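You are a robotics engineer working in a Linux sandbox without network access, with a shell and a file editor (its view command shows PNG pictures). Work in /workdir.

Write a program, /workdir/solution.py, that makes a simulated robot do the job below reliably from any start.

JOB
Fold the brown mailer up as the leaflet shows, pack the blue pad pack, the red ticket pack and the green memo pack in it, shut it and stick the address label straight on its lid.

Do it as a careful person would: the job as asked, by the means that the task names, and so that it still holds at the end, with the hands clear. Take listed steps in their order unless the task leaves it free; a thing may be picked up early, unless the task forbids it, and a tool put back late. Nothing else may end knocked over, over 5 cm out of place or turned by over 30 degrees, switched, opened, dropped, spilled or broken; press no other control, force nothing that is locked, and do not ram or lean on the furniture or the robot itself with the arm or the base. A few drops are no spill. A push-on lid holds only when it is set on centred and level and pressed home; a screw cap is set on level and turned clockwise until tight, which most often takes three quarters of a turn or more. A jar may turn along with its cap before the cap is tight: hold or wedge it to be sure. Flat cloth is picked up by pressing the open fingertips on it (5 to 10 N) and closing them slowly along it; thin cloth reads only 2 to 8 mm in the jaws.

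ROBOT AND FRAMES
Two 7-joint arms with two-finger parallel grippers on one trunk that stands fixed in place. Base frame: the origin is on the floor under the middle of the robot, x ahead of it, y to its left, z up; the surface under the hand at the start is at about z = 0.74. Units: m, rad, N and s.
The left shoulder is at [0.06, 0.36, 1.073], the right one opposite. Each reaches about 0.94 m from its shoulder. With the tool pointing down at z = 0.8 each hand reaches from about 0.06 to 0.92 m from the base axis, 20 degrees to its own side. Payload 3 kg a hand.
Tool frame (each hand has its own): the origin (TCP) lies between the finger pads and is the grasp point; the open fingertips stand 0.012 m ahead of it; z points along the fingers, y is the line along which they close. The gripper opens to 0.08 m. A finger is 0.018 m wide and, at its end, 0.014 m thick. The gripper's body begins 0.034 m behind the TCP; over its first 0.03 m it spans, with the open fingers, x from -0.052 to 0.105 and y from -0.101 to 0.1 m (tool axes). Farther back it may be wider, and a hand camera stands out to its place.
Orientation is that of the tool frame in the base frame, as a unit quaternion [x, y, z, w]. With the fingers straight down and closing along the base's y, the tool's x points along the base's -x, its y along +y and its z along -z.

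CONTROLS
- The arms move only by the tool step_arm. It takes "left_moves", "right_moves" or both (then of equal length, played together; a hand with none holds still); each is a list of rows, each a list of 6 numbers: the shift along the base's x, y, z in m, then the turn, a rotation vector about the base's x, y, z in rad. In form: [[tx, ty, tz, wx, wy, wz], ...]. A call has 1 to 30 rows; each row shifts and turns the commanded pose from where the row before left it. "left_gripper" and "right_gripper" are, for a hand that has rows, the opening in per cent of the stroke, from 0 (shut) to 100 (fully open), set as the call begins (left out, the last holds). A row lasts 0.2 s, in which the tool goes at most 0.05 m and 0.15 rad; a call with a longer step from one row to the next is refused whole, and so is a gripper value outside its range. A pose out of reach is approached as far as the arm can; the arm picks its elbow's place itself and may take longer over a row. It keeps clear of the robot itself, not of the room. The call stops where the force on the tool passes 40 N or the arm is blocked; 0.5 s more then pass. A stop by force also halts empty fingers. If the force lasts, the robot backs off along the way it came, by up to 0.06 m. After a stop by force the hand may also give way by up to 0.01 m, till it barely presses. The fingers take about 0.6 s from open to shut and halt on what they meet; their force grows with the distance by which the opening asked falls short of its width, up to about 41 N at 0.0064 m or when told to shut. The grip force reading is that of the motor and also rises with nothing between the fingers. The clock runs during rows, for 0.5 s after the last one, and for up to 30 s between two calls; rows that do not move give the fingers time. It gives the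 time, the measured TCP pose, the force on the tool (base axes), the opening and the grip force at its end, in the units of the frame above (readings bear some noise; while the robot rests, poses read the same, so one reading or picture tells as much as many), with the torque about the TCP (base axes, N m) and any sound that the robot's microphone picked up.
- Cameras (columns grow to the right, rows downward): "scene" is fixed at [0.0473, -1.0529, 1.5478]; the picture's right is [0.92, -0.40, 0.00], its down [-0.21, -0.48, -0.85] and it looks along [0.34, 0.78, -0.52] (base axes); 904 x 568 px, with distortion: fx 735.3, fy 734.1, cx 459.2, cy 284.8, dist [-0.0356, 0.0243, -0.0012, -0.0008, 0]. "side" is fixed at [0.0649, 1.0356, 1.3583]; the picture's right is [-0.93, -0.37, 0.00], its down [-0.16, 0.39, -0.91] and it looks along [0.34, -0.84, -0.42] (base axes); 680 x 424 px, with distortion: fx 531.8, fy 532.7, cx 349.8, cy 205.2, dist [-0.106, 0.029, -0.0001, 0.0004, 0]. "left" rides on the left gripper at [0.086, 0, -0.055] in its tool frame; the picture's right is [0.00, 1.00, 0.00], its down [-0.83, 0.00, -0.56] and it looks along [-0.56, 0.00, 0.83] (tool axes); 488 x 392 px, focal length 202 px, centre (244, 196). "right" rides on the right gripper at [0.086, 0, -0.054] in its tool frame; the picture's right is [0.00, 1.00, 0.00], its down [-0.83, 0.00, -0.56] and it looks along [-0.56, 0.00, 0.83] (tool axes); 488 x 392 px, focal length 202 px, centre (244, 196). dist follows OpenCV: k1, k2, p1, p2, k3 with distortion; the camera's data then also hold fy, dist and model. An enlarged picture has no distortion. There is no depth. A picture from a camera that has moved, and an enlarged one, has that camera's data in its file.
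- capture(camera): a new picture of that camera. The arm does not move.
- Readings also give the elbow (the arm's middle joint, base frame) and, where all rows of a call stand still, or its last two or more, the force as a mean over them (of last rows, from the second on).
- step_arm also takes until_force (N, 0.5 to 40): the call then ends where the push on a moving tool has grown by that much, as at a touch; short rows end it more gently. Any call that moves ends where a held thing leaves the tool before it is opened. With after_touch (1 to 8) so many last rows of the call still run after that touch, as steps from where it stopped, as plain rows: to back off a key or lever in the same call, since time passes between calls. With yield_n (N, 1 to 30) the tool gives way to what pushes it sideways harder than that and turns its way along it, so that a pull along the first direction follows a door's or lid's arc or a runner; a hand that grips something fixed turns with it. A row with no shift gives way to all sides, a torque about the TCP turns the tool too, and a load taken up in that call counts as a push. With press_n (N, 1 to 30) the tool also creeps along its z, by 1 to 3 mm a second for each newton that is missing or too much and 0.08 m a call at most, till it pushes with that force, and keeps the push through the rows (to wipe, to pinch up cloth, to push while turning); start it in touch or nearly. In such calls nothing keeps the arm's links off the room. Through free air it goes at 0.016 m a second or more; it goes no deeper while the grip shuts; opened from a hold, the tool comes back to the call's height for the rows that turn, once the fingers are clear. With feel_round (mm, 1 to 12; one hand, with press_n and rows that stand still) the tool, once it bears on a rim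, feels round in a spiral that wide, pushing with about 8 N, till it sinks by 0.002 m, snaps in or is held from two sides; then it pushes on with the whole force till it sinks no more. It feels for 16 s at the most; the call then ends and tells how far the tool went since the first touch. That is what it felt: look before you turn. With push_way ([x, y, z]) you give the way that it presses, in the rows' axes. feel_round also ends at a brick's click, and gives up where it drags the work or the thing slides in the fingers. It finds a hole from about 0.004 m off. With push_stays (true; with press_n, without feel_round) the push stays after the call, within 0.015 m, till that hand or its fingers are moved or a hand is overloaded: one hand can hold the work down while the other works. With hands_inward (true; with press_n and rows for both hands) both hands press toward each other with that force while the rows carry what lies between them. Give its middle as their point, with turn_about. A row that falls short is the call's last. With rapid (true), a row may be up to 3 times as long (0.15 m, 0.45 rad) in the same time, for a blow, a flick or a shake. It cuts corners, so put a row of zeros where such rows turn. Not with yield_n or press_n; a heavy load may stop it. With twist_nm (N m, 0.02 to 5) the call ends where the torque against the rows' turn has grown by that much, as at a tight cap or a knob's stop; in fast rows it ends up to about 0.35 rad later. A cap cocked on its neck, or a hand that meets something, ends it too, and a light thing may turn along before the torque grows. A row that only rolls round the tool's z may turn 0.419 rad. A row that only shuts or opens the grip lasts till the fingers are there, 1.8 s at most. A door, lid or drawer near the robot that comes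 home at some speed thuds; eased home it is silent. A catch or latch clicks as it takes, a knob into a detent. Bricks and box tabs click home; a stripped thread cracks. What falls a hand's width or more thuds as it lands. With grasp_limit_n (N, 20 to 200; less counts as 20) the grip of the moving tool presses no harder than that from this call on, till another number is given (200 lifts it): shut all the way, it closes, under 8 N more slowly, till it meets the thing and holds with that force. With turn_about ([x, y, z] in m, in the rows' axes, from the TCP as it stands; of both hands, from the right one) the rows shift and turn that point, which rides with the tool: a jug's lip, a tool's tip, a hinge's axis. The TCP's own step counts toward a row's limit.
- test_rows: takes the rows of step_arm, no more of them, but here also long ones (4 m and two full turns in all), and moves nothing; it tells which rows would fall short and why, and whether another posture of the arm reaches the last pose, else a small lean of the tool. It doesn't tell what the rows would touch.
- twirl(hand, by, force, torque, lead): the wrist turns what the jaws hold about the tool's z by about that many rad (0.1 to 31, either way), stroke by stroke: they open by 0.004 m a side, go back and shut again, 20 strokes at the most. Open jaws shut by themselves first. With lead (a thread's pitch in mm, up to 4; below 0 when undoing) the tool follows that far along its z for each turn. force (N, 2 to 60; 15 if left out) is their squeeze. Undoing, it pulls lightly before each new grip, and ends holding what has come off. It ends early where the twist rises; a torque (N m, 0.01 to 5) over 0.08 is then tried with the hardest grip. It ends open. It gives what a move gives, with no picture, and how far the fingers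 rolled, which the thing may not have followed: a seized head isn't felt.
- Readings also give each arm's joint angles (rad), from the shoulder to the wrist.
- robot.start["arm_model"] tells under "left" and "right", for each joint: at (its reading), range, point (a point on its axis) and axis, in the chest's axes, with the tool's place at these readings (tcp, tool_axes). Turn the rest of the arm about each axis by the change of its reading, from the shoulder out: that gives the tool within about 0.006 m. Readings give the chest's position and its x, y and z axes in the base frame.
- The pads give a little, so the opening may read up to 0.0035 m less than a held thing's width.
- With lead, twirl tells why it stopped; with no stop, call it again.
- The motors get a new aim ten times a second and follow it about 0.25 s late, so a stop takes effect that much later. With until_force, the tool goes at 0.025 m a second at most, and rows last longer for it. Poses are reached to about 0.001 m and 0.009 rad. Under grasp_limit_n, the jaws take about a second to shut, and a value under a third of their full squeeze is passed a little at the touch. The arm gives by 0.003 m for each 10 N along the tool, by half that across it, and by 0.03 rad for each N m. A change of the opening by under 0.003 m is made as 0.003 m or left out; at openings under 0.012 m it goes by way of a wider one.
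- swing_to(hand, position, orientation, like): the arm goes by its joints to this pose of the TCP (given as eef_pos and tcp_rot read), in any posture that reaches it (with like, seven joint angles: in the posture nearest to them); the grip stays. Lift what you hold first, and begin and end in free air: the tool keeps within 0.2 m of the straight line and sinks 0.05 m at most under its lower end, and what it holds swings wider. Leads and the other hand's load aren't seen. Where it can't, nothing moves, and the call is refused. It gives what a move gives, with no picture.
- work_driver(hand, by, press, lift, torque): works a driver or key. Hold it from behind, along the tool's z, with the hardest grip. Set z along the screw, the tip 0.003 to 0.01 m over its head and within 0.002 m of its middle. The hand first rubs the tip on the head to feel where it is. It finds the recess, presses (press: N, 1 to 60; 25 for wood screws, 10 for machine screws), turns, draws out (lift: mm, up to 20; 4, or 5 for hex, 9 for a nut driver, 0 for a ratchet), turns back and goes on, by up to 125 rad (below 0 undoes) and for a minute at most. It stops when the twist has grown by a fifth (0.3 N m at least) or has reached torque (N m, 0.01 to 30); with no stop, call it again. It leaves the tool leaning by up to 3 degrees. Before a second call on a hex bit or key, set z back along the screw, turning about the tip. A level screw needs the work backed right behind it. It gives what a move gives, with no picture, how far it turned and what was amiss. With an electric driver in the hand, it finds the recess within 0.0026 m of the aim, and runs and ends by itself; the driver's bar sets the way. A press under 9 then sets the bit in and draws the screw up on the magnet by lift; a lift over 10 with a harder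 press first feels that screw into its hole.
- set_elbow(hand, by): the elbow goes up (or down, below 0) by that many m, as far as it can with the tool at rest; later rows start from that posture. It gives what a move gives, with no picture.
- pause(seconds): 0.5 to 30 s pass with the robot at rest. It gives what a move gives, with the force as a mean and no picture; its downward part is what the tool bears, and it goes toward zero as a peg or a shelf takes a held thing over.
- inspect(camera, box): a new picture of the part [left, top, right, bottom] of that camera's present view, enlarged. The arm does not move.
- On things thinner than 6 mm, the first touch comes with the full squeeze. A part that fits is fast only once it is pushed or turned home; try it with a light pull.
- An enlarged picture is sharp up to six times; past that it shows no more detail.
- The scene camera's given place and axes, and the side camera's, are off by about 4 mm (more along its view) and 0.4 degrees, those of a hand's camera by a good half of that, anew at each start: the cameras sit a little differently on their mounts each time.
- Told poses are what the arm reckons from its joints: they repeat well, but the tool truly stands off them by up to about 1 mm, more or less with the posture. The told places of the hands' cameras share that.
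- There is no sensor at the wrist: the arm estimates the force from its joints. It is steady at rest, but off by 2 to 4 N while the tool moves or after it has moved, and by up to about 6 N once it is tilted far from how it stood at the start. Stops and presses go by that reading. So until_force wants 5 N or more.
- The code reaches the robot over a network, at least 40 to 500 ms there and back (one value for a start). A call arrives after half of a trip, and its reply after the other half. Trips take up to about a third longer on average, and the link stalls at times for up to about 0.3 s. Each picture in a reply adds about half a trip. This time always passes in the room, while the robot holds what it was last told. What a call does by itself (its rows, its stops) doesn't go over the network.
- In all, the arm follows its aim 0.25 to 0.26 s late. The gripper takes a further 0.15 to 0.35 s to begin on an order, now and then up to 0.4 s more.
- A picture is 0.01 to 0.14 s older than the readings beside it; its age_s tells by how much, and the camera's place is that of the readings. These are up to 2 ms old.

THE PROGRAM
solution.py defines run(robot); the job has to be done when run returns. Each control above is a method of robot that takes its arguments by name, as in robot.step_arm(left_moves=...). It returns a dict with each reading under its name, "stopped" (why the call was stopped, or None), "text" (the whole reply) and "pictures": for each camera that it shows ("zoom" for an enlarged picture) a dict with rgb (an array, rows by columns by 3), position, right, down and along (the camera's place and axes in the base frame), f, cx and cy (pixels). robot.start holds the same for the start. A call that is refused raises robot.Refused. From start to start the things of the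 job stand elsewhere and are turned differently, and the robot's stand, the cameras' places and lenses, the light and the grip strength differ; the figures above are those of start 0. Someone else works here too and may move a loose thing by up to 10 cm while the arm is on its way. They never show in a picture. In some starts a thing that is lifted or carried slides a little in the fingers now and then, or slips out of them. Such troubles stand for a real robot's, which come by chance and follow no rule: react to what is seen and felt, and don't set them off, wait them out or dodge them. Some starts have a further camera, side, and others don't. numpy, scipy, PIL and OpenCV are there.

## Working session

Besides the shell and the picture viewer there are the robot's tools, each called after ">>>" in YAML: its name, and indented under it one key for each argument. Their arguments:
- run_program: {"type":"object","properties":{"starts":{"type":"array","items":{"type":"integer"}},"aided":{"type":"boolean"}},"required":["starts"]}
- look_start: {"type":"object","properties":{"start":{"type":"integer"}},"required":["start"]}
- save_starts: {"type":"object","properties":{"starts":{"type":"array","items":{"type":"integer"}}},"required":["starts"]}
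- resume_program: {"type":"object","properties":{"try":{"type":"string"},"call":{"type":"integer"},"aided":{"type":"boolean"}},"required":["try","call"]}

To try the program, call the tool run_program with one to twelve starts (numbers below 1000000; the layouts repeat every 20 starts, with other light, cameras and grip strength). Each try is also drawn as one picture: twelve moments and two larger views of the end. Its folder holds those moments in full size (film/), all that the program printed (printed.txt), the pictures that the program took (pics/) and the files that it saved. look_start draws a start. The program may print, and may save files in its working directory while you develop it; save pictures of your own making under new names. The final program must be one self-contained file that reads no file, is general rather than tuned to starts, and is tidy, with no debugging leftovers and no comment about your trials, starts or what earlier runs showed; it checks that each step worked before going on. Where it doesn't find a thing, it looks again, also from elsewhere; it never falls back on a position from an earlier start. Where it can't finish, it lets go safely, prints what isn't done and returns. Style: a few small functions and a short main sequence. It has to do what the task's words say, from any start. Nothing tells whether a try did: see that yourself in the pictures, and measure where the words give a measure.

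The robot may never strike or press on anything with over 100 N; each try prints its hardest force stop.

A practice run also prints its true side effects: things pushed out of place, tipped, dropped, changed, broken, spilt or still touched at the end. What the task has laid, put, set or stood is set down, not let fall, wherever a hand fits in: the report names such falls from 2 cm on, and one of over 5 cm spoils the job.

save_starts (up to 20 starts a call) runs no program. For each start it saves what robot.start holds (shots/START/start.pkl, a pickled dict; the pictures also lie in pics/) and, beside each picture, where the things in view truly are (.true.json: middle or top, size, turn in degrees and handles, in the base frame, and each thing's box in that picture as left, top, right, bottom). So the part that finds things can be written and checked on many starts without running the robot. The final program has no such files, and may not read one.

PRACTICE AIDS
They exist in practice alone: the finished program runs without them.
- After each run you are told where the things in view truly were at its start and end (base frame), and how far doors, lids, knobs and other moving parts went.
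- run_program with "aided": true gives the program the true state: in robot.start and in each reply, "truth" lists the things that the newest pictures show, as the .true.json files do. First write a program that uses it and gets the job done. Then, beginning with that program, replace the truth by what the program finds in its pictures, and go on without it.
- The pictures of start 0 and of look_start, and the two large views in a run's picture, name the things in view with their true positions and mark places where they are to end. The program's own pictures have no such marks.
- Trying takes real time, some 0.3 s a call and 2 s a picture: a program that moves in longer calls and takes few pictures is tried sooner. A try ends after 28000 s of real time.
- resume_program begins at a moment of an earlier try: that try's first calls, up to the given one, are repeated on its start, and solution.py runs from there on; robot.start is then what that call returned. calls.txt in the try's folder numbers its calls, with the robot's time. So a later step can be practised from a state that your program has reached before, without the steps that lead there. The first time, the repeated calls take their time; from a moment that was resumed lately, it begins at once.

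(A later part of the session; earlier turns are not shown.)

```bash
cd /workdir && sed -n 315,372p runs/114_start181/calls.txt | cut -c1-260; cat dev/show.py; cat dev/replay.py | head -60
```

```text
315 753.6 s step_arm
316 755.8 s step_arm
317 755.9 s capture
318 756.1 s capture
319 759.2 s swing_to
320 763.2 s step_arm
321 764.8 s step_arm
322 771.4 s step_arm
323 773.0 s step_arm
324 775.5 s step_arm
325 779.1 s step_arm
326 779.2 s capture
327 779.4 s capture
328 782.2 s step_arm
329 783.8 s step_arm
330 788.6 s step_arm
331 788.7 s capture
332 788.9 s capture
333 793.1 s swing_to
334 798.1 s step_arm
335 798.2 s capture
336 798.5 s capture
337 800.5 s step_arm
338 801.6 s step_arm
339 803.4 s step_arm
340 805.6 s step_arm
341 809.0 s step_arm
342 809.0 s capture
343 809.3 s capture
344 817.5 s step_arm
345 817.6 s capture
346 817.8 s capture
347 820.0 s step_arm
348 821.0 s step_arm
349 822.8 s step_arm
350 825.0 s step_arm
351 828.4 s step_arm
352 828.5 s capture
353 828.7 s capture
354 836.7 s step_arm
355 836.8 s capture
356 837.0 s capture
357 839.1 s step_arm
358 840.3 s step_arm
359 842.1 s step_arm
360 844.3 s step_arm
361 847.7 s step_arm
362 847.8 s capture
363 848.0 s capture
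364 852.0 s swing_to
365 857.0 s step_arm
366 857.1 s capture
367 857.3 s capture
368 859.3 s step_arm
369 860.4 s step_arm
370 862.2 s step_arm
371 864.4 s step_arm
372 867.8 s step_arm
"""python dev/show.py RUN call[:x0,y0,x1,y1] ... -> pics/a.png"""
import sys,glob; sys.path[:0]=['/workdir','/workdir/dev']
from replay import *
d=glob.glob(f'/workdir/runs/{sys.argv[1]}*')[0]; P=pictures(d); F=[]
for a in sys.argv[2:]:
    c,*b=a.split(':'); im=cv2.imread(P[int(c)])
    if b: x0,y0,x1,y1=eval(b[0]); im=im[y0:y1,x0:x1]
    im=cv2.resize(im,(488,392),interpolation=cv2.INTER_CUBIC); cv2.putText(im,f'{c} {P[int(c)][-9:-4]}',(5,20),0,.6,(0,255,255),2); F.append(im)
sheet(F,3)
"""python dev/replay.py run call [colour] : redo a look, draw it"""
import sys,glob,pickle,time; sys.path[:0]=['/workdir','/workdir/dev']
from job import *; from tools import load
np.set_printoptions(precision=1,suppress=True,linewidth=200)
SHORT=lambda n:(n.replace('brown mailer ','').replace('lid wing','wing').replace('wall top','top').replace(' wall','').replace(' flap',''))
def pictures(d):
    calls=[int(l.split()[0]) for l in open(d+'/calls.txt') if l.split()[-1] in('capture','inspect')]
    fs=sorted(f for f in glob.glob(d+'/pics/*.png') if '/000_' not in f)
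    return dict(zip(calls[len(calls)-len(fs):],fs))
def looks(d):
    P=pictures(d)
    for L in pickle.load(open(d+'/looks.pkl','rb')):
        if not all(c in P and h in P[c] for c,h in L['views']): P={c+1:f for c,f in P.items()}
        L['files']=[P[c] for c,h in L['views']]; L['dir']=d; yield L
def own(p,h,L,i):
    r,d,a=[np.array(p[k]) for k in('right','down','along')]; T=np.eye(4); T[:3,:3]=np.c_[-.829*d-.559*a,r,-.559*d+.829*a]; T[:3,3]=1000*np.array(p['position'])-TABLE-T[:3,:3]@[86,0,-54.5]
    w=L['widths'][i] if 'widths' in L else 80 if T[2,3]>200 else 3 if L['before']['state'].get('back',0)>60 else 65
    return [placed(T,s) for s in gripper_solids(w)]
def restore(L):
    pics=[load(f) for f in L['files']]; views=[View(p,L['cams'][h][1],L['cams'][h][0],own(p,h,L,i)) for i,(p,(c,h)) in enumerate(zip(pics,L['views']))]
    B=L['before']; th=Pack(B['name'],B['colour'],B['length'],B['width']) if 'length' in B else Thing(B['name'],B['colour'],mailer_panels() if B['colour']=='brown' else B['panels']); th.state.update(B['state']); th.slack=dict(B['slack']); th.fresh=list(B['fresh'])
    return th,views,pics
def draw(views,th,pics,sc=.75):
    F=[]
    for v,p in zip(views,pics):
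        im=cv2.resize(p['rgb'][:,:,::-1],None,fx=2,fy=2)
        for s in th.solids(th.frame): cv2.polylines(im,[cv2.convexHull(np.clip(v.project(v.seen(s)),-3000,3000).astype(np.float32)).astype(np.int32)],True,(255,255,0),1)
        for x,y in v.outline(th).astype(int): cv2.circle(im,(int(x),int(y)),2,(255,0,255),-1)
        F.append(cv2.resize(im,None,fx=sc,fy=sc,interpolation=cv2.INTER_AREA))
    return F
def sheet(F,cols=2):
    F=F+[F[0]*0]*(-len(F)%cols); cv2.imwrite('/workdir/pics/a.png',np.vstack([np.hstack(F[i:i+cols]) for i in range(0,len(F),cols)]))
def versus(th,T):
    t=T.get(th.name); o=''
    if t: e=th.place-[1000*t['centre'][0],1000*t['centre'][1],t['yaw']+90*(th.colour in('brown','white'))]; e[2]=(e[2]+90)%180-90; o=f"err{e} tilt{th.state['pitch']:.0f}/{t['tilt']}"
    now={SHORT(n):t['now'] for n,t in T.items() if 'now' in t}
    return o+' '+' '.join(f'{k}={th.state[k]:.0f}/{now[k]:.0f}' for k in th.panels if k in now and (k in th.fresh or abs(now[k]-th.state[k])>3))
if __name__=='__main__':
    d=glob.glob(f'/workdir/runs/{sys.argv[1]}*')[0]; F=[]; col=(sys.argv[3:] or ['brown'])[0]
    for n in eval(sys.argv[2]+','):
        L=[L for L in looks(d) if L['n']==n and L['before']['colour']==col][0]; th,views,pics=restore(L)
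        q=fit(th,views); print(n,th.place,f'q{q:.2f} s{showing(th,views):.2f}',versus(th,L['truth'])); F+=draw(views,th,pics)
    sheet(F)
```

```bash
cd /workdir && export OMP_NUM_THREADS=1 OPENBLAS_NUM_THREADS=1 && python dev/show.py 114_start181 331 332 335 336 342 343 && cat src/b.py
```

```text
# -------------------------------------------------------------------- arms

HAND_BALLS = np.array([(0, 0, -250, 46), (0, 0, -185, 47), (0, 0, -135, 42), (92, 0, -64, 20), (-32, 0, -63, 24)]
                      + [(0, y, z, 22) for y in (-84, -30, 30, 84) for z in (-85, -57)]
                      + [(0, y, 0, 13) for y in (-40, 0, 40)], float)
LINK_RADII = np.array([56, 45, 58, 70, 50])
ELBOW = 3
RADII = np.r_[LINK_RADII, HAND_BALLS[:, 3]]
FLANGE, WRIST_OFFSET = 207, 88
MAST = np.array([-230, 0])
PARKED = np.array([0, -0.35, 0, 2.6, 0.25, 0.85, -1.6])


class Arm:
    """An arm's kinematics, worked out for many postures at once."""

    def __init__(self, model, chest, sign):
        self.sign = sign
        self.zero, self.limits = np.array(model['at']), np.array(model['range'])
        self.points = 1000 * (np.array(model['point']) + chest) - TABLE
        self.tcp = 1000 * (np.array(model['tcp']) + chest) - TABLE
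        self.axes = np.array([unit(np.array(axis)) for axis in model['axis']])
        self.tool_axes = np.array(model['tool_axes']).T
        self.cross = np.array([np.cross(np.eye(3), axis) for axis in self.axes])

    def forward(self, joints):
        angles = (joints - self.zero)[..., None, None]
        turns = np.eye(3) + np.sin(angles) * self.cross + (1 - np.cos(angles)) * (self.cross @ self.cross)
        turn, shift = np.tile(np.eye(3), (len(joints), 1, 1)), 0
        points, axes = np.empty((2, len(joints), 7, 3))
        for i in range(7):
            points[:, i], axes[:, i] = turn @ self.points[i] + shift, turn @ self.axes[i]
            turn = turn @ turns[:, i]
            shift = points[:, i] - turn @ self.points[i]
        return turn @ self.tcp + shift, turn @ self.tool_axes, points, axes

    def toward(self, joints, pose, shoulders=None):
        """A least-motion step toward the pose, as the arm takes it; also gives the Jacobians."""
        tcp, turn, points, axes = self.forward(joints)
        error = np.c_[pose[..., :3, 3] - tcp,
                      200 * Rotation.from_matrix(pose[..., :3, :3] @ turn.swapaxes(1, 2)).as_rotvec()]
        columns = np.concatenate([np.cross(axes, tcp[:, None] - points), 200 * axes], 2)
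        jacobian = columns.swapaxes(1, 2)
        inverse = columns @ np.linalg.inv(jacobian @ columns + 10 * np.eye(6))
        change = (inverse @ error[..., None])[..., 0]
        if shoulders is not None:
            change += (np.eye(7) - inverse @ jacobian)[..., 0] * (shoulders - joints[:, 0])[:, None]
        return joints + change * np.minimum(1, 0.3 / (np.abs(change).max(1, keepdims=True) + 1e-9)), jacobian

    def postures(self, pose):
        """Postures that reach a parking pose, from one end of the shoulder's swing to the other."""
        x, y = (pose[:3, 3] - self.points[0])[:2]
        shoulders = self.axes[0, 2] * np.arctan2(y, x) + np.arange(-1.3, 1.31, 0.1)
        joints = np.tile(PARKED, (len(shoulders), 1))
        for k in range(43):
            joints = self.toward(joints, pose, shoulders if k < 40 else None)[0]
        return joints

    def follow(self, joints, pose):
        """The next postures on the way and their balls, with their margins.

        The margins are those to the joints' limits, to a singularity and to the robot's mast.
        """
        joints, jacobian = self.toward(joints, pose)
        balls = self.balls(joints)
        to_limits = np.minimum(joints - self.limits[:, 0], self.limits[:, 1] - joints)
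        to_singularity = np.linalg.svd(jacobian, compute_uv=False)[:, -1]
        to_mast = np.linalg.norm(balls[:, ELBOW, :2] - MAST, axis=1) - 190
        return joints, balls, np.c_[to_limits / 0.3, to_singularity / 50, to_mast / 60]

    def balls(self, joints):
        """The middles of the balls that fill the forearm and the hand."""
        tcp, turn, points, axes = self.forward(joints)
        wrist, elbow, bulge = points[:, 4], points[:, 3], -self.sign * axes[:, 5]
        links = [wrist + 75 * bulge, 0.7 * wrist + 0.3 * elbow + 60 * bulge,
                 0.44 * wrist + 0.56 * elbow, elbow, wrist]
        return np.concatenate([np.stack(links, 1), tcp[:, None] + HAND_BALLS[:, :3] @ turn.swapaxes(1, 2)], 1)

    def stretch(self, poses, places, least=240):
        """For each of a thing's places, how far the poses in its axes take the wrist out of easy reach."""
        flanges = poses[:, :3, 3] - FLANGE * poses[:, :3, 2]
        few = np.unique(np.rint(flanges / 20), axis=0, return_index=True)[1]
        flanges, tcps = (spread_over(places, points[few]) for points in (flanges, poses[:, :3, 3]))
        arms = flanges - self.points[0]
        along = (arms * (tcps - flanges)).sum(2) / FLANGE
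        reach = np.hypot(along, np.sqrt(np.abs((arms ** 2).sum(2) - along ** 2)) - WRIST_OFFSET)
        return np.maximum(reach.max(1) - 675, 0) + np.maximum(least - reach.min(1), 0)


def room_between(first, second):
    """The margin between two arms' balls, for each pair of their postures; the hands may come close."""
    links = len(LINK_RADII)
    gaps = cdist(first.reshape(-1, 3), second.reshape(-1, 3)).reshape(len(first), len(RADII), len(second), -1)
    gaps -= RADII[:, None, None] + RADII
    return (np.minimum(gaps[:, :links].min((1, 3)), gaps[..., :links].min((1, 3))) - 10) / 50


def gripper_solids(opening):
    """The fingers and the palm, in the tool's axes."""
    finger = np.r_[prism(oblong(-10, 10, 0, 14), -34, 13), prism(oblong(-12, 12, 0, 27), -34, -22)] + opening / 2 * V
    return finger, finger * (1, -1, 1), prism(oblong(-21, 21, -101, 101), -45, -34)


def strain(margins):
    return np.clip(1 - margins, 0, 3) ** 2


def upright(pose, share=1.0):
    """The pose turned by a share of the way to pointing straight down."""
    axis = np.cross(pose[:3, 2], -H)
    angle = np.degrees(np.arccos(np.clip(-pose[2, 2], -1, 1)))
    return moved(pose, turn=np.clip(share, 0, 1) * angle * axis / (np.linalg.norm(axis) + 1e-9))


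class Hand:
    """One hand. `aim` is its commanded pose; during a rehearsal its moves only go into the script."""

    def __init__(self, bench, name, sign):
        self.bench, self.name, self.sign, self.out = bench, name, sign, sign * V
        start = bench.robot.start
        self.arm = Arm(start['arm_model'][name], np.array(start['chest position']), sign)
        self.mount, self.table_colour = np.zeros(6), None
        self.parked = self.has_label = False
        self.push = None
        self.aim = self.measured()

    @property
    def other(self):
        return self.bench.right if self is self.bench.left else self.bench.left

    def reading(self, what):
        return np.array(self.bench.readings[f'{self.name}_{what}'])

    def measured(self):
        turn = Rotation.from_quat(self.reading('tcp_rot')).as_rotvec(degrees=True)
        return rigid(1000 * self.reading('eef_pos') - TABLE, turn)

    def holds(self, least, most):
        return self.bench.rehearsing or least < 1000 * self.reading('gripper_width') < most

    def view(self, hiding=()):
        picture = self.bench.robot.capture(camera=self.name)['pictures'][self.name]
        if self.table_colour is None:
            self.table_colour = table_colour(picture['rgb'])
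        own = [placed(self.measured(), solid) for solid in gripper_solids(1000 * self.reading('gripper_width'))]
        return View(picture, self.table_colour, self.mount, [*own, *hiding])

    def sees(self, thing):
        return self.bench.rehearsing or showing(thing, [self.view()]) > 0.3

    def rows(self, poses, step, turn_step):
        """Rows that lead through the poses, each with the index of the pose it heads for."""
        rows = []
        for i, (start, end) in enumerate(zip([self.aim, *poses], poses)):
            count, shift, turn = steps_between(start, end, step, turn_step)
            rows += [(i, [*shift / 1000, *np.radians(turn)])] * count
        return rows

    def play(self, poses, grip, step, turn, wait, options):
        """Send the rows; returns why they were stopped, if they were, and the poses that are left."""
        rows = self.rows(poses, step, turn) + [(len(poses) - 1, [0] * 6)] * wait
        opening = {} if grip is None else {f'{self.name}_gripper': min(grip / 0.8, 100)}
        self.bench.last_moved = self
        for first in range(0, len(rows), 30):
            batch = rows[first:first + 30]
            reply = self.bench.call('step_arm', **{f'{self.name}_moves': [row for _, row in batch]},
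                                    **(opening if first == 0 else {}), **options)
            if reply['stopped'] or 'out of reach' in reply['text']:
                self.aim = self.measured()
                nearest = min(range(batch[0][0], batch[-1][0] + 1),
                              key=lambda i: np.linalg.norm(poses[i][:3, 3] - self.aim[:3, 3]))
                return reply['stopped'] or 'out of reach', poses[nearest:]
        self.aim = poses[-1]
        return None, ()

    def go(self, *poses, grip=None, step=30, turn=7, wait=1, **options):
        """Move through the poses, `step` and `turn` to a row; True if it ended at a touch.

        It goes on where card leaves the fingers, and after one jolt to a slow or to a resting hand.
        """
        poses, self.parked, self.push = poses or (self.aim,), False, None
        if self.bench.rehearsing:
            self.bench.script += [(self, pose, False) for pose in traced([self.aim, *poses])]
            self.aim = poses[-1]
            return True
        jolts = 0
        while True:
            why, poses = self.play(poses, grip, step, turn, wait, options)
            if not why:
                return False
            jolt, own = 'passed its limit' in why, f'({self.other.name} hand)' not in why
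            jolts += jolt
            if jolt:
                self.other.renew_push()
            if own and ('press_n' in options or 'as much as was asked' in why or (jolt and 'until_force' in options)):
                return True
            if not ('left the tool' in why or (jolt and jolts == 1 and (step <= 15 or not own))):
                self.bench.last_moved = self
                raise Trouble(f'{self.name} hand: {why}')

    def reckon(self):
        """Take the measured pose for the commanded one; only right in free air."""
        if not self.bench.rehearsing:
            self.aim = self.measured()

    def grip(self, opening, **options):
        self.go(grip=opening, step=10, wait=5, **options)

    def rise(self, height, step=10):
        self.go(rigid(height * H) @ self.aim, step=step)
        self.reckon()

    def touch(self, pose, above=7, force=6):
        """Come down on something that is expected at the pose."""
        self.go(rigid(above * H) @ pose, step=10)
        beyond = 0 if self.bench.rehearsing else 9
        if not self.go(rigid(-beyond * H) @ pose, step=2, wait=0, until_force=force):
            raise Trouble(f'{self.name} hand: nothing under the fingers')

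    def press(self, force):
        self.go(wait=8, press_n=force, push_way=[0, 0, -1], push_stays=True)
        self.push = force

    def renew_push(self):
        """Press again after a stop by force, which ends a lasting push."""
        if self.push:
            self.aim = self.measured()
            self.press(self.push)

    def heading(self, pose):
        """How far the tool's x is turned outward from the robot, on the side the wrist can turn."""
        x = upright(pose)[:3, 0]
        return (np.degrees(np.arctan2(x @ self.out, -x[0])) + 125) % 360 - 125

    def travel(self, pose, grip=None, height=200):
        """Go up, over and down to the pose."""
        height = max(height, pose[2, 3])
        start, end = (upright(moved(p, max(height - p[2, 3], 0) * H), (height - p[2, 3]) / 200)
                      for p in (self.aim, pose))
        way = [start, end, pose]
        if abs(self.heading(start) - self.heading(end)) > 120:
            heading = (self.heading(start) + self.heading(end)) / 2
            way.insert(1, tool((start + end)[:3, 3] / 2, -H, arc(-U, self.out, heading), (0, 0, 0)))
        self.go(*way, grip=grip, step=45, turn=8)
        self.reckon()

    def stand_off(self, x, y):
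        self.travel(tool((x, y, 260), lean(self.out, 12), self.out), grip=80)

    def park(self):
        """Stand off beside the mailer, with the camera on it."""
        self.stand_off(470, self.bench.mailer.state['y'] + 290 * self.sign)
        self.parked = True

    def look_at(self, thing):
        """Bring the camera over the thing, as far as the hand can on its own side of the mailer."""
        x, y, _ = thing.place
        self.stand_off(np.clip(x, 400, 560), self.sign * max(self.sign * y + 60,
                                                             self.sign * self.bench.mailer.state['y'] + 200))

    def look_down(self):
        place = self.bench.mailer.state
        self.travel(tool((place['x'] - 50, place['y'] + 190 * self.sign, 270), lean(U, 24), -U), height=290)

    def strains(self, postures, script):
        """How hard the script is from each posture, if the other hand takes its best ones whenever it is free to."""
        other = self.other
        joints = {self: postures, other: other.reading('joint angles')[None]}
        balls = {hand: hand.arm.balls(joints[hand]) for hand in joints}
        margins = {hand: np.ones((1, 1)) for hand in joints}
        total, room = 0, np.ones((1, 1))

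        def least_of_other():
            return (strain(room) + strain(margins[other]).sum(1)).min(1)

        for hand, pose, free in script:
            if free and hand is self:
                break
            if free:
                total += least_of_other()
                joints[other], margins[other], room = other.arm.postures(pose), np.ones((1, 1)), 1
            joints[hand], balls[hand], present = hand.arm.follow(joints[hand], pose)
            margins[hand] = np.minimum(margins[hand], present)
            room = np.minimum(room, room_between(balls[self], balls[other]))
        return total + least_of_other() + strain(margins[self]).sum(1)

    def take_posture(self, scripts):
        """Swing, in place, to the posture that is best for the easiest of the scripts; returns which that is."""
        postures = np.r_[self.arm.postures(self.aim), [self.reading('joint angles')]]
        strains = np.array([self.strains(postures, script) + 0.1 * rank for rank, script in enumerate(scripts)])
        sure = 0.3 * strains[:, :-3] + 0.4 * strains[:, 1:-2] + 0.3 * strains[:, 2:-1]
        easiest, best = np.unravel_index((sure + 1e-3 * np.abs(postures[1:-2, 0])).argmin(), sure.shape)
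        nearest = np.abs(postures[1:-2] - postures[-1]).max(1).argmin()
        if max(strains[easiest, -1], sure[easiest, nearest]) > sure.min() + 0.02:
            self.bench.call('swing_to', hand=self.name, like=list(postures[best + 1]),
                            position=list((self.aim[:3, 3] + TABLE) / 1000),
                            orientation=list(Rotation.from_matrix(self.aim[:3, :3]).as_quat()))
            self.reckon()
        return easiest
```

View /workdir/pics/a.png

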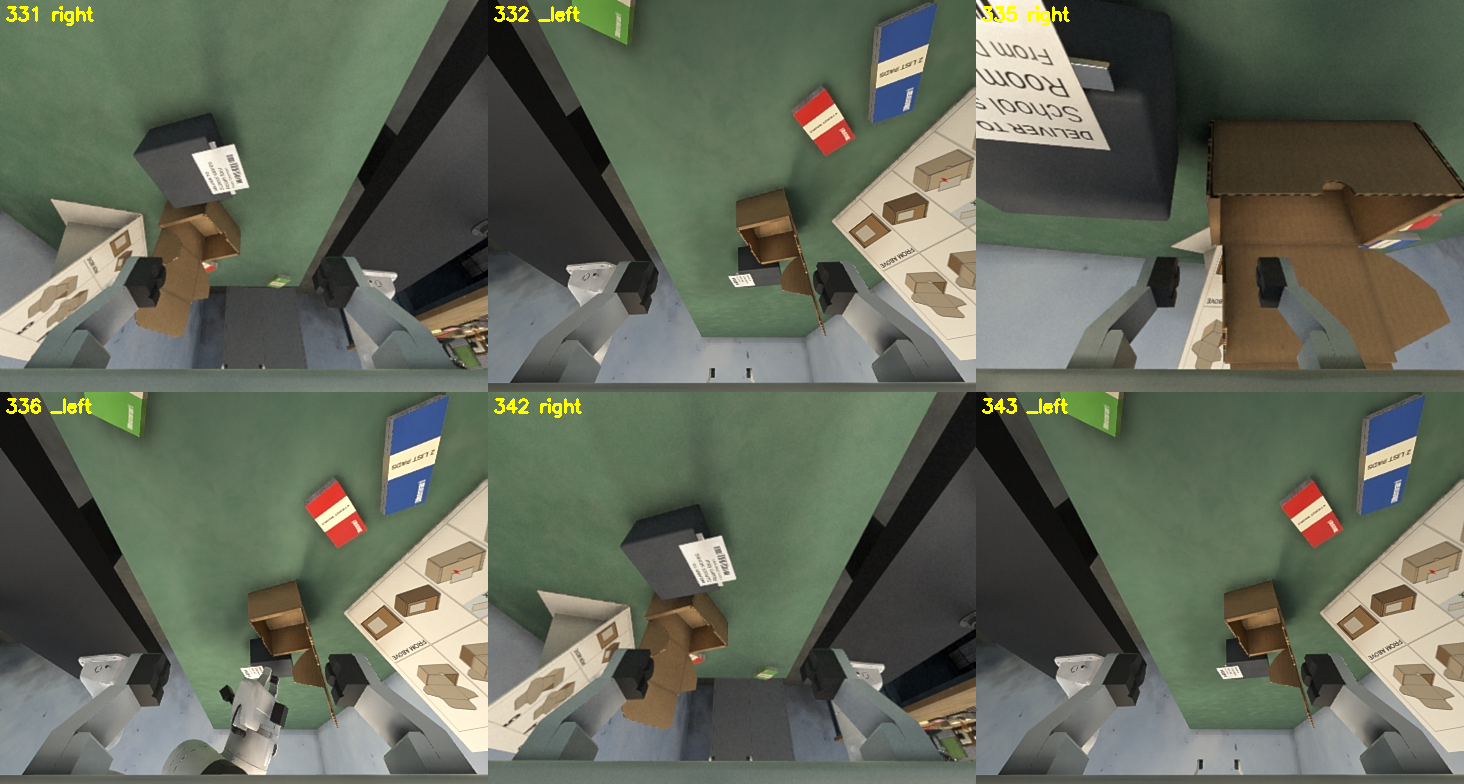

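View /workdir/runs/114_start190/film.png

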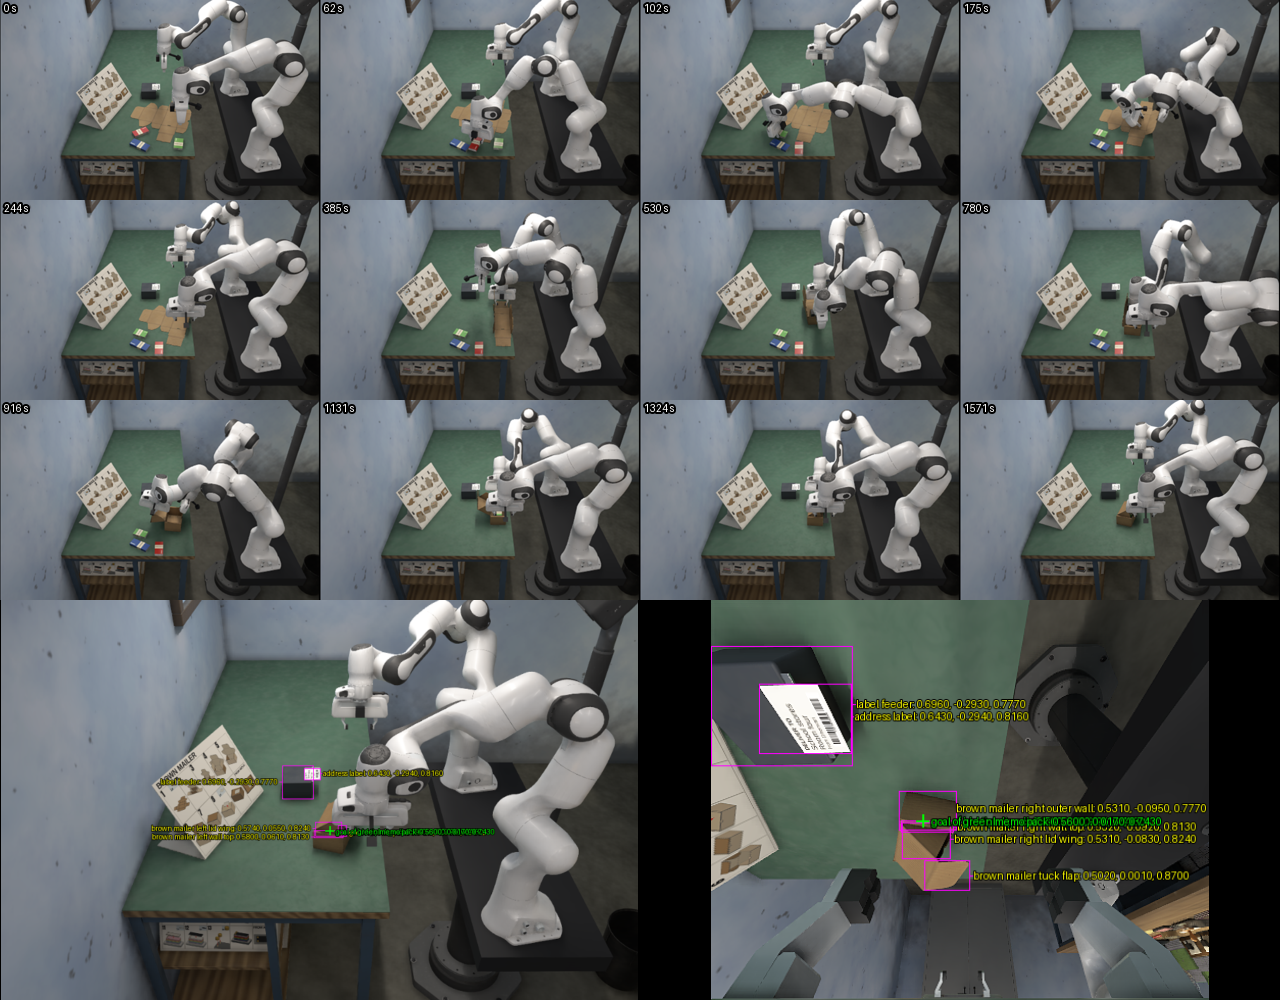

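```bash
cd /workdir && sed -n 395,500p runs/114_start190/calls.txt | awk '{printf "%s:%s:%s  ", $1,$2,substr($4,1,4)} END{print ""}'; ls runs/114_start190/film; sed -n 1,140p src/a.py
```

```text
395:1031.4:step  396:1031.8:capt  397:1032.3:capt  398:1036.3:swin  399:1043.8:step  400:1044.1:capt  401:1044.6:capt  402:1047.0:step  403:1050.6:step  404:1052.4:step  405:1053.4:step  406:1059.7:step  407:1063.5:step  408:1068.0:step  409:1070.5:step  410:1073.1:step  411:1073.5:capt  412:1077.0:step  413:1077.3:capt  414:1077.8:capt  415:1084.8:step  416:1085.0:capt  417:1085.6:capt  418:1087.9:step  419:1091.5:step  420:1093.4:step  421:1094.9:step  422:1099.1:step  423:1103.0:step  424:1107.2:step  425:1110.0:step  426:1112.5:step  427:1112.8:capt  428:1116.5:step  429:1118.5:step  430:1121.7:step  431:1122.0:capt  432:1122.6:capt  433:1131.0:step  434:1131.4:capt  435:1131.9:capt  436:1134.3:step  437:1136.8:step  438:1139.4:step  439:1139.7:capt  440:1140.3:capt  441:1148.7:step  442:1152.4:step  443:1153.6:step  444:1158.1:step  445:1166.4:step  446:1173.3:step  447:1174.6:step  448:1177.8:step  449:1181.8:step  450:1182.1:capt  451:1182.7:capt  452:1187.5:step  453:1192.9:step  454:1195.3:step  455:1197.2:step  456:1199.6:step  457:1201.7:step  458:1205.2:step  459:1205.5:capt  460:1206.0:capt  461:1209.3:step  462:1211.8:step  463:1214.8:step  464:1215.1:capt  465:1215.7:capt  466:1223.7:step  467:1224.0:capt  468:1224.5:capt  469:1226.9:step  470:1229.4:step  471:1232.0:step  472:1232.3:capt  473:1232.8:capt  474:1237.3:step  475:1242.8:step  476:1245.6:step  477:1247.4:step  478:1249.8:step  479:1251.8:step  480:1255.2:step  481:1255.6:capt  482:1256.1:capt  483:1259.7:step  484:1262.2:step  485:1265.2:step  486:1265.5:capt  487:1266.1:capt  488:1274.1:step  489:1274.4:capt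  490:1274.9:capt  491:1277.2:step  492:1279.7:step  493:1282.3:step  494:1282.6:capt  495:1283.1:capt  496:1287.7:step  497:1293.1:step  498:1296.0:step  499:1297.8:step  500:1300.2:step  
00_0s.png
01_62s.png
02_102s.png
03_175s.png
04_244s.png
05_385s.png
06_530s.png
07_780s.png
08_916s.png
09_1131s.png
10_1324s.png
11_1571s.png
"""Fold a mailer up, pack it, shut it and label it.

Lengths are in mm and angles in degrees, and heights count from the table top.
Poses are 4x4 matrices. Each thing has its own axes U, V and H (up); the
mailer's U points from its front wall to its lid, and its V to the left.
"""
from copy import copy
from functools import partial

import cv2
import numpy as np
from scipy.spatial.distance import cdist
from scipy.spatial.transform import Rotation

U, V, H = np.eye(3)
TABLE = 740 * H


class Trouble(Exception):
    """A step did not go as it should."""


# ---------------------------------------------------------------- geometry

def unit(vector):
    return vector / np.linalg.norm(vector)


def arc(first, second, angle):
    """The direction that lies at `angle` from `first` toward `second`."""
    return first * np.cos(np.radians(angle)) + second * np.sin(np.radians(angle))


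def rigid(origin=(0, 0, 0), turn=(0, 0, 0)):
    pose = np.eye(4)
    pose[:3, :3] = cv2.Rodrigues(np.radians(turn, dtype=float))[0]
    pose[:3, 3] = origin
    return pose


def about(point, turn):
    """The rotation by the vector `turn` about `point`."""
    return rigid(point, turn) @ rigid(np.negative(point))


def placed(pose, points):
    return points @ pose[:3, :3].T + pose[:3, 3]


def turned(vector, turn):
    return placed(rigid(turn=turn), vector)


def lean(toward, angle):
    """The direction of fingers that point down while the hand leans `toward` by `angle`."""
    return -arc(H, toward, angle)


def tool(point, z, x, at=(0, 0, 12)):
    """The tool pose with axes z and x that has the tool's point `at` on `point`."""
    x = unit(x - z * (x @ z))
    pose = rigid(point)
    pose[:3, :3] = np.c_[x, np.cross(z, x), z]
    return pose @ rigid(np.negative(at))


def twist(start, end):
    """The shift and the turn that lead from one pose to another."""
    turn = Rotation.from_matrix(end[:3, :3] @ start[:3, :3].T).as_rotvec(degrees=True)
    return end[:3, 3] - start[:3, 3], turn


def moved(pose, shift=(0, 0, 0), turn=(0, 0, 0)):
    return rigid(shift) @ about(pose[:3, 3], turn) @ pose


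def steps_between(start, end, step, turn_step):
    shift, turn = twist(start, end)
    count = int(max(np.linalg.norm(shift) / step, np.linalg.norm(turn) / turn_step)) + 1
    return count, shift / count, turn / count


def traced(path):
    """Closely spaced poses along a path."""
    poses = []
    for start, end in zip(path, path[1:]):
        count, shift, turn = steps_between(start, end, 15, 3)
        poses += [moved(start, k * shift, k * turn) for k in range(1, count + 1)]
    return poses


def oblong(u0, u1, v0, v1):
    return [(u0, v0), (u1, v0), (u1, v1), (u0, v1)]


def prism(outline, bottom, top):
    return np.array([(u, v, h) for h in (bottom, top) for u, v in outline], float)


# ------------------------------------------------------------------ things

CARD = 3.0
MID = CARD / 2
BASE_U, BASE_V = 51.6, 83.2
WALL, WALL_TOP, LID = 71.0, 6.7, 99.9
EAR_V, WING_V = 80.0, 72.0
RIM = 74.0
PACK_HEIGHT, PACK_GRIP = 16.0, 8.0
LOWEST_TIP = 38.0
LABEL_HEIGHT, LABEL_SAG, LAYING_TURN = 75.5, 33, 1.0
SIDE_FOLDS = 'outer', 'top', 'inner'
FRONT_CREASE = -BASE_U * U + MID * H
BACK_CREASE = BASE_U * U + MID * H
LABEL_CORNER = -23 * U - 17 * V
HOVER = 6.7 * V + 48 * H
FEEDER = prism(oblong(-30, 113, -59, 59), -LABEL_HEIGHT, 0)


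def mailer_panels():
    """name: (parent, point on the crease, axis of the crease, corners) of the flat blank."""
    tuck_half = [(222.4, 67.5), (266.5, 67.5), (276.5, 64.8), (283.8, 57.5), (286.5, 47.5)]
    ear = [(55.2, 80), (55.2, 127), (104.3, 127), (119, 101), (119.6, 80)]
    wing = [(125, 72), (127, 88), (134, 105), (149, 123), (169, 133.5), (194, 133.5), (215, 72)]
    panels = {
        'base': (None, U, U, oblong(-BASE_U, BASE_U, -BASE_V, BASE_V)),
        'front': ('base', -BASE_U * U, V, oblong(-122.4, -BASE_U, -80, 80)),
        'back': ('base', BASE_U * U, -V, oblong(BASE_U, 122.5, -80, 80)),
        'lid': ('back', 122.5 * U, -V, oblong(122.5, 222.4, -72, 72)),
        'tuck': ('lid', 222.4 * U, -V, tuck_half + [(u, -v) for u, v in tuck_half]),
    }
    for side, sign in (('left', 1), ('right', -1)):
        for name, parent, crease, outline in (
                ('front ear', 'front', EAR_V, [(-u, v) for u, v in ear]),
                ('back ear', 'back', EAR_V, ear),
                ('wing', 'lid', WING_V, wing),
                ('outer', 'base', BASE_V, oblong(-53, 53, BASE_V, 154.3)),
                ('top', f'{side} outer', 154.3, oblong(-49, 49, 154.3, 161)),
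                ('inner', f'{side} top', 161, [(-49, 161), (49, 161), (45, 230), (-45, 230)])):
            panels[f'{side} {name}'] = (parent, sign * crease * V, sign * U,
                                        [(u, sign * v) for u, v in outline])
```

```bash
cd /workdir && export OMP_NUM_THREADS=1 OPENBLAS_NUM_THREADS=1 && python dev/show.py 114_start190 427 435:140,150,350,320 439 440:140,150,350,320 450 451:140,150,350,320 459 460:140,150,350,320 465:140,150,350,320
```

```text
(no output)
```

View /workdir/pics/a.png

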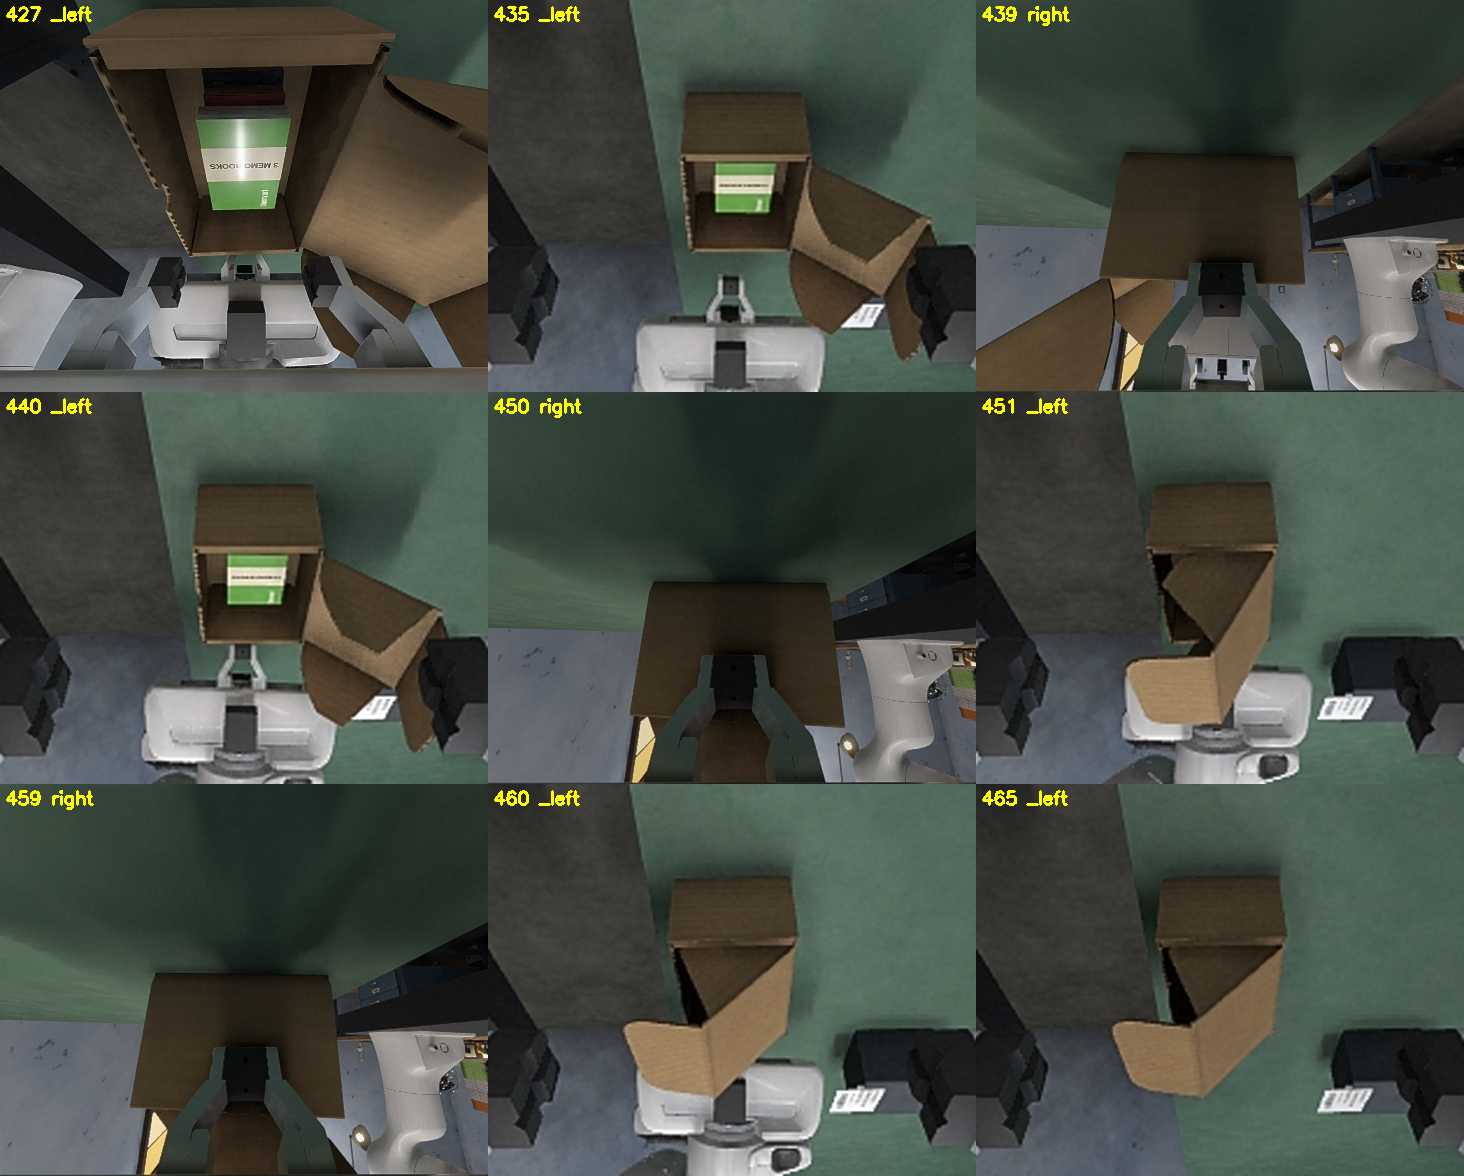

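```bash
cd /workdir && cat dev/tail.py; echo ------; cat dev/e.py; echo ------; cat dev/build.py; ls runs | grep -E "^(109|113)"
```

```text
# ---------------------------------------------------------------- dev hooks
import base64, pickle, sys, time, traceback
np.set_printoptions(precision=1, suppress=True, linewidth=200)
import builtins
LOG = open('log.txt', 'w')
def log(*a):
    builtins.print(*a, file=LOG, flush=True)
    if VERBOSE: builtins.print(*a)
def print(*a):
    builtins.print(*a, file=LOG, flush=True); builtins.print(' '.join(map(str, a))[:170])
SHORT = lambda n: (n.replace('brown mailer ', '').replace('lid wing', 'wing').replace('wall top', 'top').replace(' wall', '').replace(' flap', ''))
TINY = lambda n: n.replace('left ', 'l').replace('right ', 'r').replace('front ear', 'fe').replace('back ear', 'be')
class Spy:
    def __init__(s, robot):
        s.r, s.start, s.Refused, s.n, s.truth, s.t, s.looks = robot, dict(robot.start), robot.Refused, BASE_CALL, {}, 0, []
        s.note(s.start)
    def note(s, r):
        for t in r.get('truth') or []: s.truth[t['name']] = dict(t, when=s.n)
        s.t = r.get('time_s', s.t)
    def __getattr__(s, name):
        def f(**k):
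            s.n += 1
            try: r = getattr(s.r, name)(**k)
            except s.Refused: s.n -= 1; raise
            s.note(r)
            odd = [l for l in r['text'].split('\n') if any(w in l for w in ('heard', 'out of reach', 'fell short', 'meet'))]
            if (r.get('stopped') and 'as much as was asked' not in r['stopped']) or odd:
                (log if 'click' in str(odd) or where() == 'squeeze_side' else print)(f'   #{s.n} {where()}', (r.get('stopped') or '')[:90], [l[:110] for l in odd])
            elif r.get('stopped'): log(f'   #{s.n} {where()} touch', [round(float(np.linalg.norm(r[h + '_force']))) for h in ('left', 'right')], r['stopped'][:100] if s.n < 60 else '')
            if name == 'step_arm' and where() in ('lock_side', 'is_seated'):
                h = 'left' if 'left_moves' in k else 'right'
                log(f"    #{s.n} L {'P%d' % k['press_n'] if 'press_n' in k else '--'} z{1000 * r[h + '_eef_pos'][2] - 752:.1f} w{1000 * r[h + '_gripper_width']:.1f} F{r[h + '_force'][2]:.0f}")
            elif name == 'step_arm' and 'press_n' not in k:
                for h in ('left', 'right'):
                    if h + '_moves' in k and np.linalg.norm(r[h + '_force']) > 15: log(f'   #{s.n} {where()} {h} F', np.array(r[h + '_force']))
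            return r
        return f
def where():
    f = sys._getframe(2)
    while f.f_code.co_name in ('go', 'play', 'travel', 'call', 'touch', 'rise', 'approach', 'grip', 'press', 'take_posture', 'view', '<listcomp>', '<lambda>', 'locate', 'look', 'recognise', 'spy_recognise', 'perform'): f = f.f_back
    return f.f_code.co_name
_recognise, _fit, _view, _best = Bench.recognise, fit, Hand.view, Bench.best_place
def spy_view(hand, *a):
    v = _view(hand, *a); v.call, v.hand, v.width = hand.bench.robot.n, hand.name, 1000 * hand.reading('gripper_width'); return v
def spy_fit(thing, views, *a):
    thing.q = _fit(thing, views, *a); return thing.q
def versus(spy, thing):
    T = {n: t for n, t in spy.truth.items() if t['when'] >= spy.n - 3}; o = ''
    t = T.get(thing.name)
    if t:
        e = thing.place - [1000 * t['centre'][0], 1000 * t['centre'][1], t['yaw'] + 90 * (thing.colour in ('brown', 'white'))]
        e[2] = (e[2] + 90) % 180 - 90; o = f' err{e}' + (f" tilt{t['tilt']}" if t['tilt'] > 1 else '')
    if thing.colour == 'brown':
        now = {SHORT(n): t['now'] for n, t in T.items() if 'now' in t}
        o += ' ' + ' '.join(f'{TINY(k)}={thing.state[k]:.0f}' + (f'/{now[k]:.0f}' if k in now else '') for k in thing.panels
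                            if k in thing.fresh0 or abs(now.get(k, thing.state[k]) - thing.state[k]) > 4)
    if thing.colour == 'white': o += f" slope{thing.state['slope']:.0f} pitch{thing.state['pitch']:.0f} z{thing.state['z']:.0f}"
    return o
def spy_recognise(bench, thing, views):
    thing.q = 0
    before = copy(thing); before.state, before.slack = dict(thing.state), dict(thing.slack); thing.fresh0 = list(thing.fresh)
    ok = _recognise(bench, thing, views); spy = bench.robot; shown = showing(thing, views)
    spy.looks.append(dict(n=spy.n, before=vars(before), after=dict(thing.state), ok=ok, views=[(v.call, v.hand) for v in views], widths=[v.width for v in views],
                          truth={n: t for n, t in spy.truth.items() if t['when'] >= spy.n - 3},
                          cams={h.name: (h.mount.copy(), h.table_colour) for h in bench.hands}))
    text = versus(spy, thing)
    if True:
        (log if ok or where() in ('locate_all', 'put_in') else print)(f' #{spy.n} {spy.t:.0f}s {where()} {thing.colour}{"" if ok else " NOT FOUND"} {thing.place} q{thing.q:.2f} s{shown:.2f}{text}')
    return ok
def spy_best(bench, *a, **k):
    place = _best(bench, *a, **k)
    if not bench.rehearsing: log('  place', place if not isinstance(place, dict) else np.array(list(place.values())))
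    return place
Bench.recognise, fit, Hand.view, Bench.best_place = spy_recognise, spy_fit, spy_view, spy_best
def snapshot(bench):
    return dict(n=bench.robot.n, start={k: bench.robot.start[k] for k in ('arm_model', 'chest position')},
                things=[vars(t) for t in (bench.mailer, bench.label, *bench.packs)],
                hands=[{k: v for k, v in vars(h).items() if k not in ('bench', 'arm', 'go')} for h in bench.hands],
                maps={k: np.packbits(getattr(bench, k)) for k in ('table', 'clutter') if getattr(bench, k) is not None})
def run(robot):
    spy = Spy(robot); state = pickle.loads(base64.b64decode(STATE)) if STATE else None
    if state: spy.start.update(state['start'])
    bench = Bench(spy)
    if state:
        for t, d in zip((bench.mailer, bench.label, *bench.packs), state['things']): t.state.update(d['state']); t.slack, t.fresh = d['slack'], d['fresh']
        for h, d in zip(bench.hands, state['hands']): vars(h).update(d); h.reckon()
        for k, m in state['maps'].items(): setattr(bench, k, np.unpackbits(m)[:GRID[..., 0].size].reshape(GRID.shape[:2]) > 0)
    t0 = time.process_time()
    try:
        SETUP(bench); i = FIRST - 1
        for i, (name, stage) in list(enumerate(STAGES))[FIRST:LAST]:
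            pickle.dump(snapshot(bench), open(f'state{i}.pkl', 'wb'))
            log(f'== {i} {name} #{spy.n} {spy.t:.0f}s cpu {time.process_time() - t0:.0f}')
            if not succeeds(bench, name, stage): print('NOT DONE'); break
        else: pickle.dump(snapshot(bench), open(f'state{i + 1}.pkl', 'wb')); print(f'END #{spy.n} {spy.t:.0f}s cpu {time.process_time() - t0:.0f}')
    except Exception: traceback.print_exc(file=sys.stdout)
    pickle.dump(spy.looks, open('looks.pkl', 'wb'))
def SETUP(bench): pass
def probe(bench, hand, tag='', keys=('outer', 'top', 'inner'), camera='scene'):
    spy = bench.robot; F, w, clicks = hand.reading('force'), 1000 * hand.reading('gripper_width'), bench.clicks
    g = hand.reading('grasp_force'); spy.capture(camera=camera); T = spy.truth
    now = {SHORT(n): t['now'] for n, t in T.items() if 'now' in t and t['when'] == spy.n}; m = T['brown mailer']
    e = np.linalg.inv(bench.mailer.frame) @ [1000 * m['centre'][0], 1000 * m['centre'][1], 1000 * m['centre'][2] - 740, 1]
    R = bench.mailer.frame[:3, :3]
    if keys[0] == 'outer':
        a = np.radians(np.cumsum([now.get(f'{hand.name} {k}', np.nan) for k in keys[:3]])); tab = 83.2 + 1.5j + np.exp(1j * a) @ [71, 6.7, 72]
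        p = (np.linalg.inv(bench.mailer.frame) @ hand.measured() @ [0, 0, 12, 1]); tag += f' tab{tab.real:.1f},{tab.imag:.1f} tip{p[1] * hand.sign:.1f},{p[2]:.1f} '
    print(f'#{spy.n} {tag}', *[f"{now.get(k if k in now else f'{hand.name} {k}', np.nan):.0f}" for k in keys], f"b{now.get('back', np.nan):.0f} f{now.get('front', np.nan):.0f} t{m['tilt']}",
          np.rint(e[:3]).astype(int), f'w{w:.1f} g{g:.0f}', np.rint(F @ R).astype(int), 'CLICK' * (clicks > getattr(bench, 'clicks0', 0))); bench.clicks0 = clicks
def probing(bench, hand, **k):
    go = hand.go
    def probed(*a, **o):
        r = go(*a, **o)
        if not bench.rehearsing: probe(bench, hand, str(sys._getframe(1).f_lineno), **k)
        return r
    hand.go = probed
------
def SETUP(bench):
    bench.claimed = footprint([])
------
"""python dev/build.py [run first] [last=N] [at=CALL] [x=extra.py] [v=1]: solution.py with dev hooks"""
import sys,glob,base64,pickle
A=[a for a in sys.argv[1:] if '=' not in a]; K=dict(a.split('=',1) for a in sys.argv[1:] if '=' in a)
job=''.join(open(f'/workdir/src/{c}.py').read() for c in 'abcd'); open('/workdir/job.py','w').write(job)
state,n,first,last='',0,int(K.get('first',0)),int(K.get('last',99))
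if A:
    first=int(A[1]); f=glob.glob(f'/workdir/runs/{A[0]}*/state{first}.pkl')[0]; S=pickle.load(open(f,'rb'))
    if 'at' in K:
        S['n']=int(K['at'])
        for L in pickle.load(open(f.replace(f'state{first}','looks'),'rb')):
            for t in S['things']:
                if L['n']<=int(K.get('look',S['n'])) and L['before']['name']==t['name']: t['state'],t['slack']=L['after'],L['before']['slack']
    n=S['n']; state=base64.b64encode(pickle.dumps(S)).decode(); print('resume at call',n)
    first=int(K.get('first',first))
open('/workdir/solution.py','w').write(job+f'\nSTATE,BASE_CALL,FIRST,LAST,VERBOSE={state!r},{n},{first},{last},{K.get("v",0)}\n'+open('/workdir/dev/tail.py').read()+(open(K['x']).read() if 'x' in K else ''))
109_start141
109_start142
109_start143
109_start144
109_start145
109_start153
109_start154
109_start157
109_start160
109_start167
109_start168
109_start170
113_start166
113_start169
113_start171
113_start172
113_start174
113_start175
113_start176
113_start177
113_start178
113_start179
113_start180
113_start188
```

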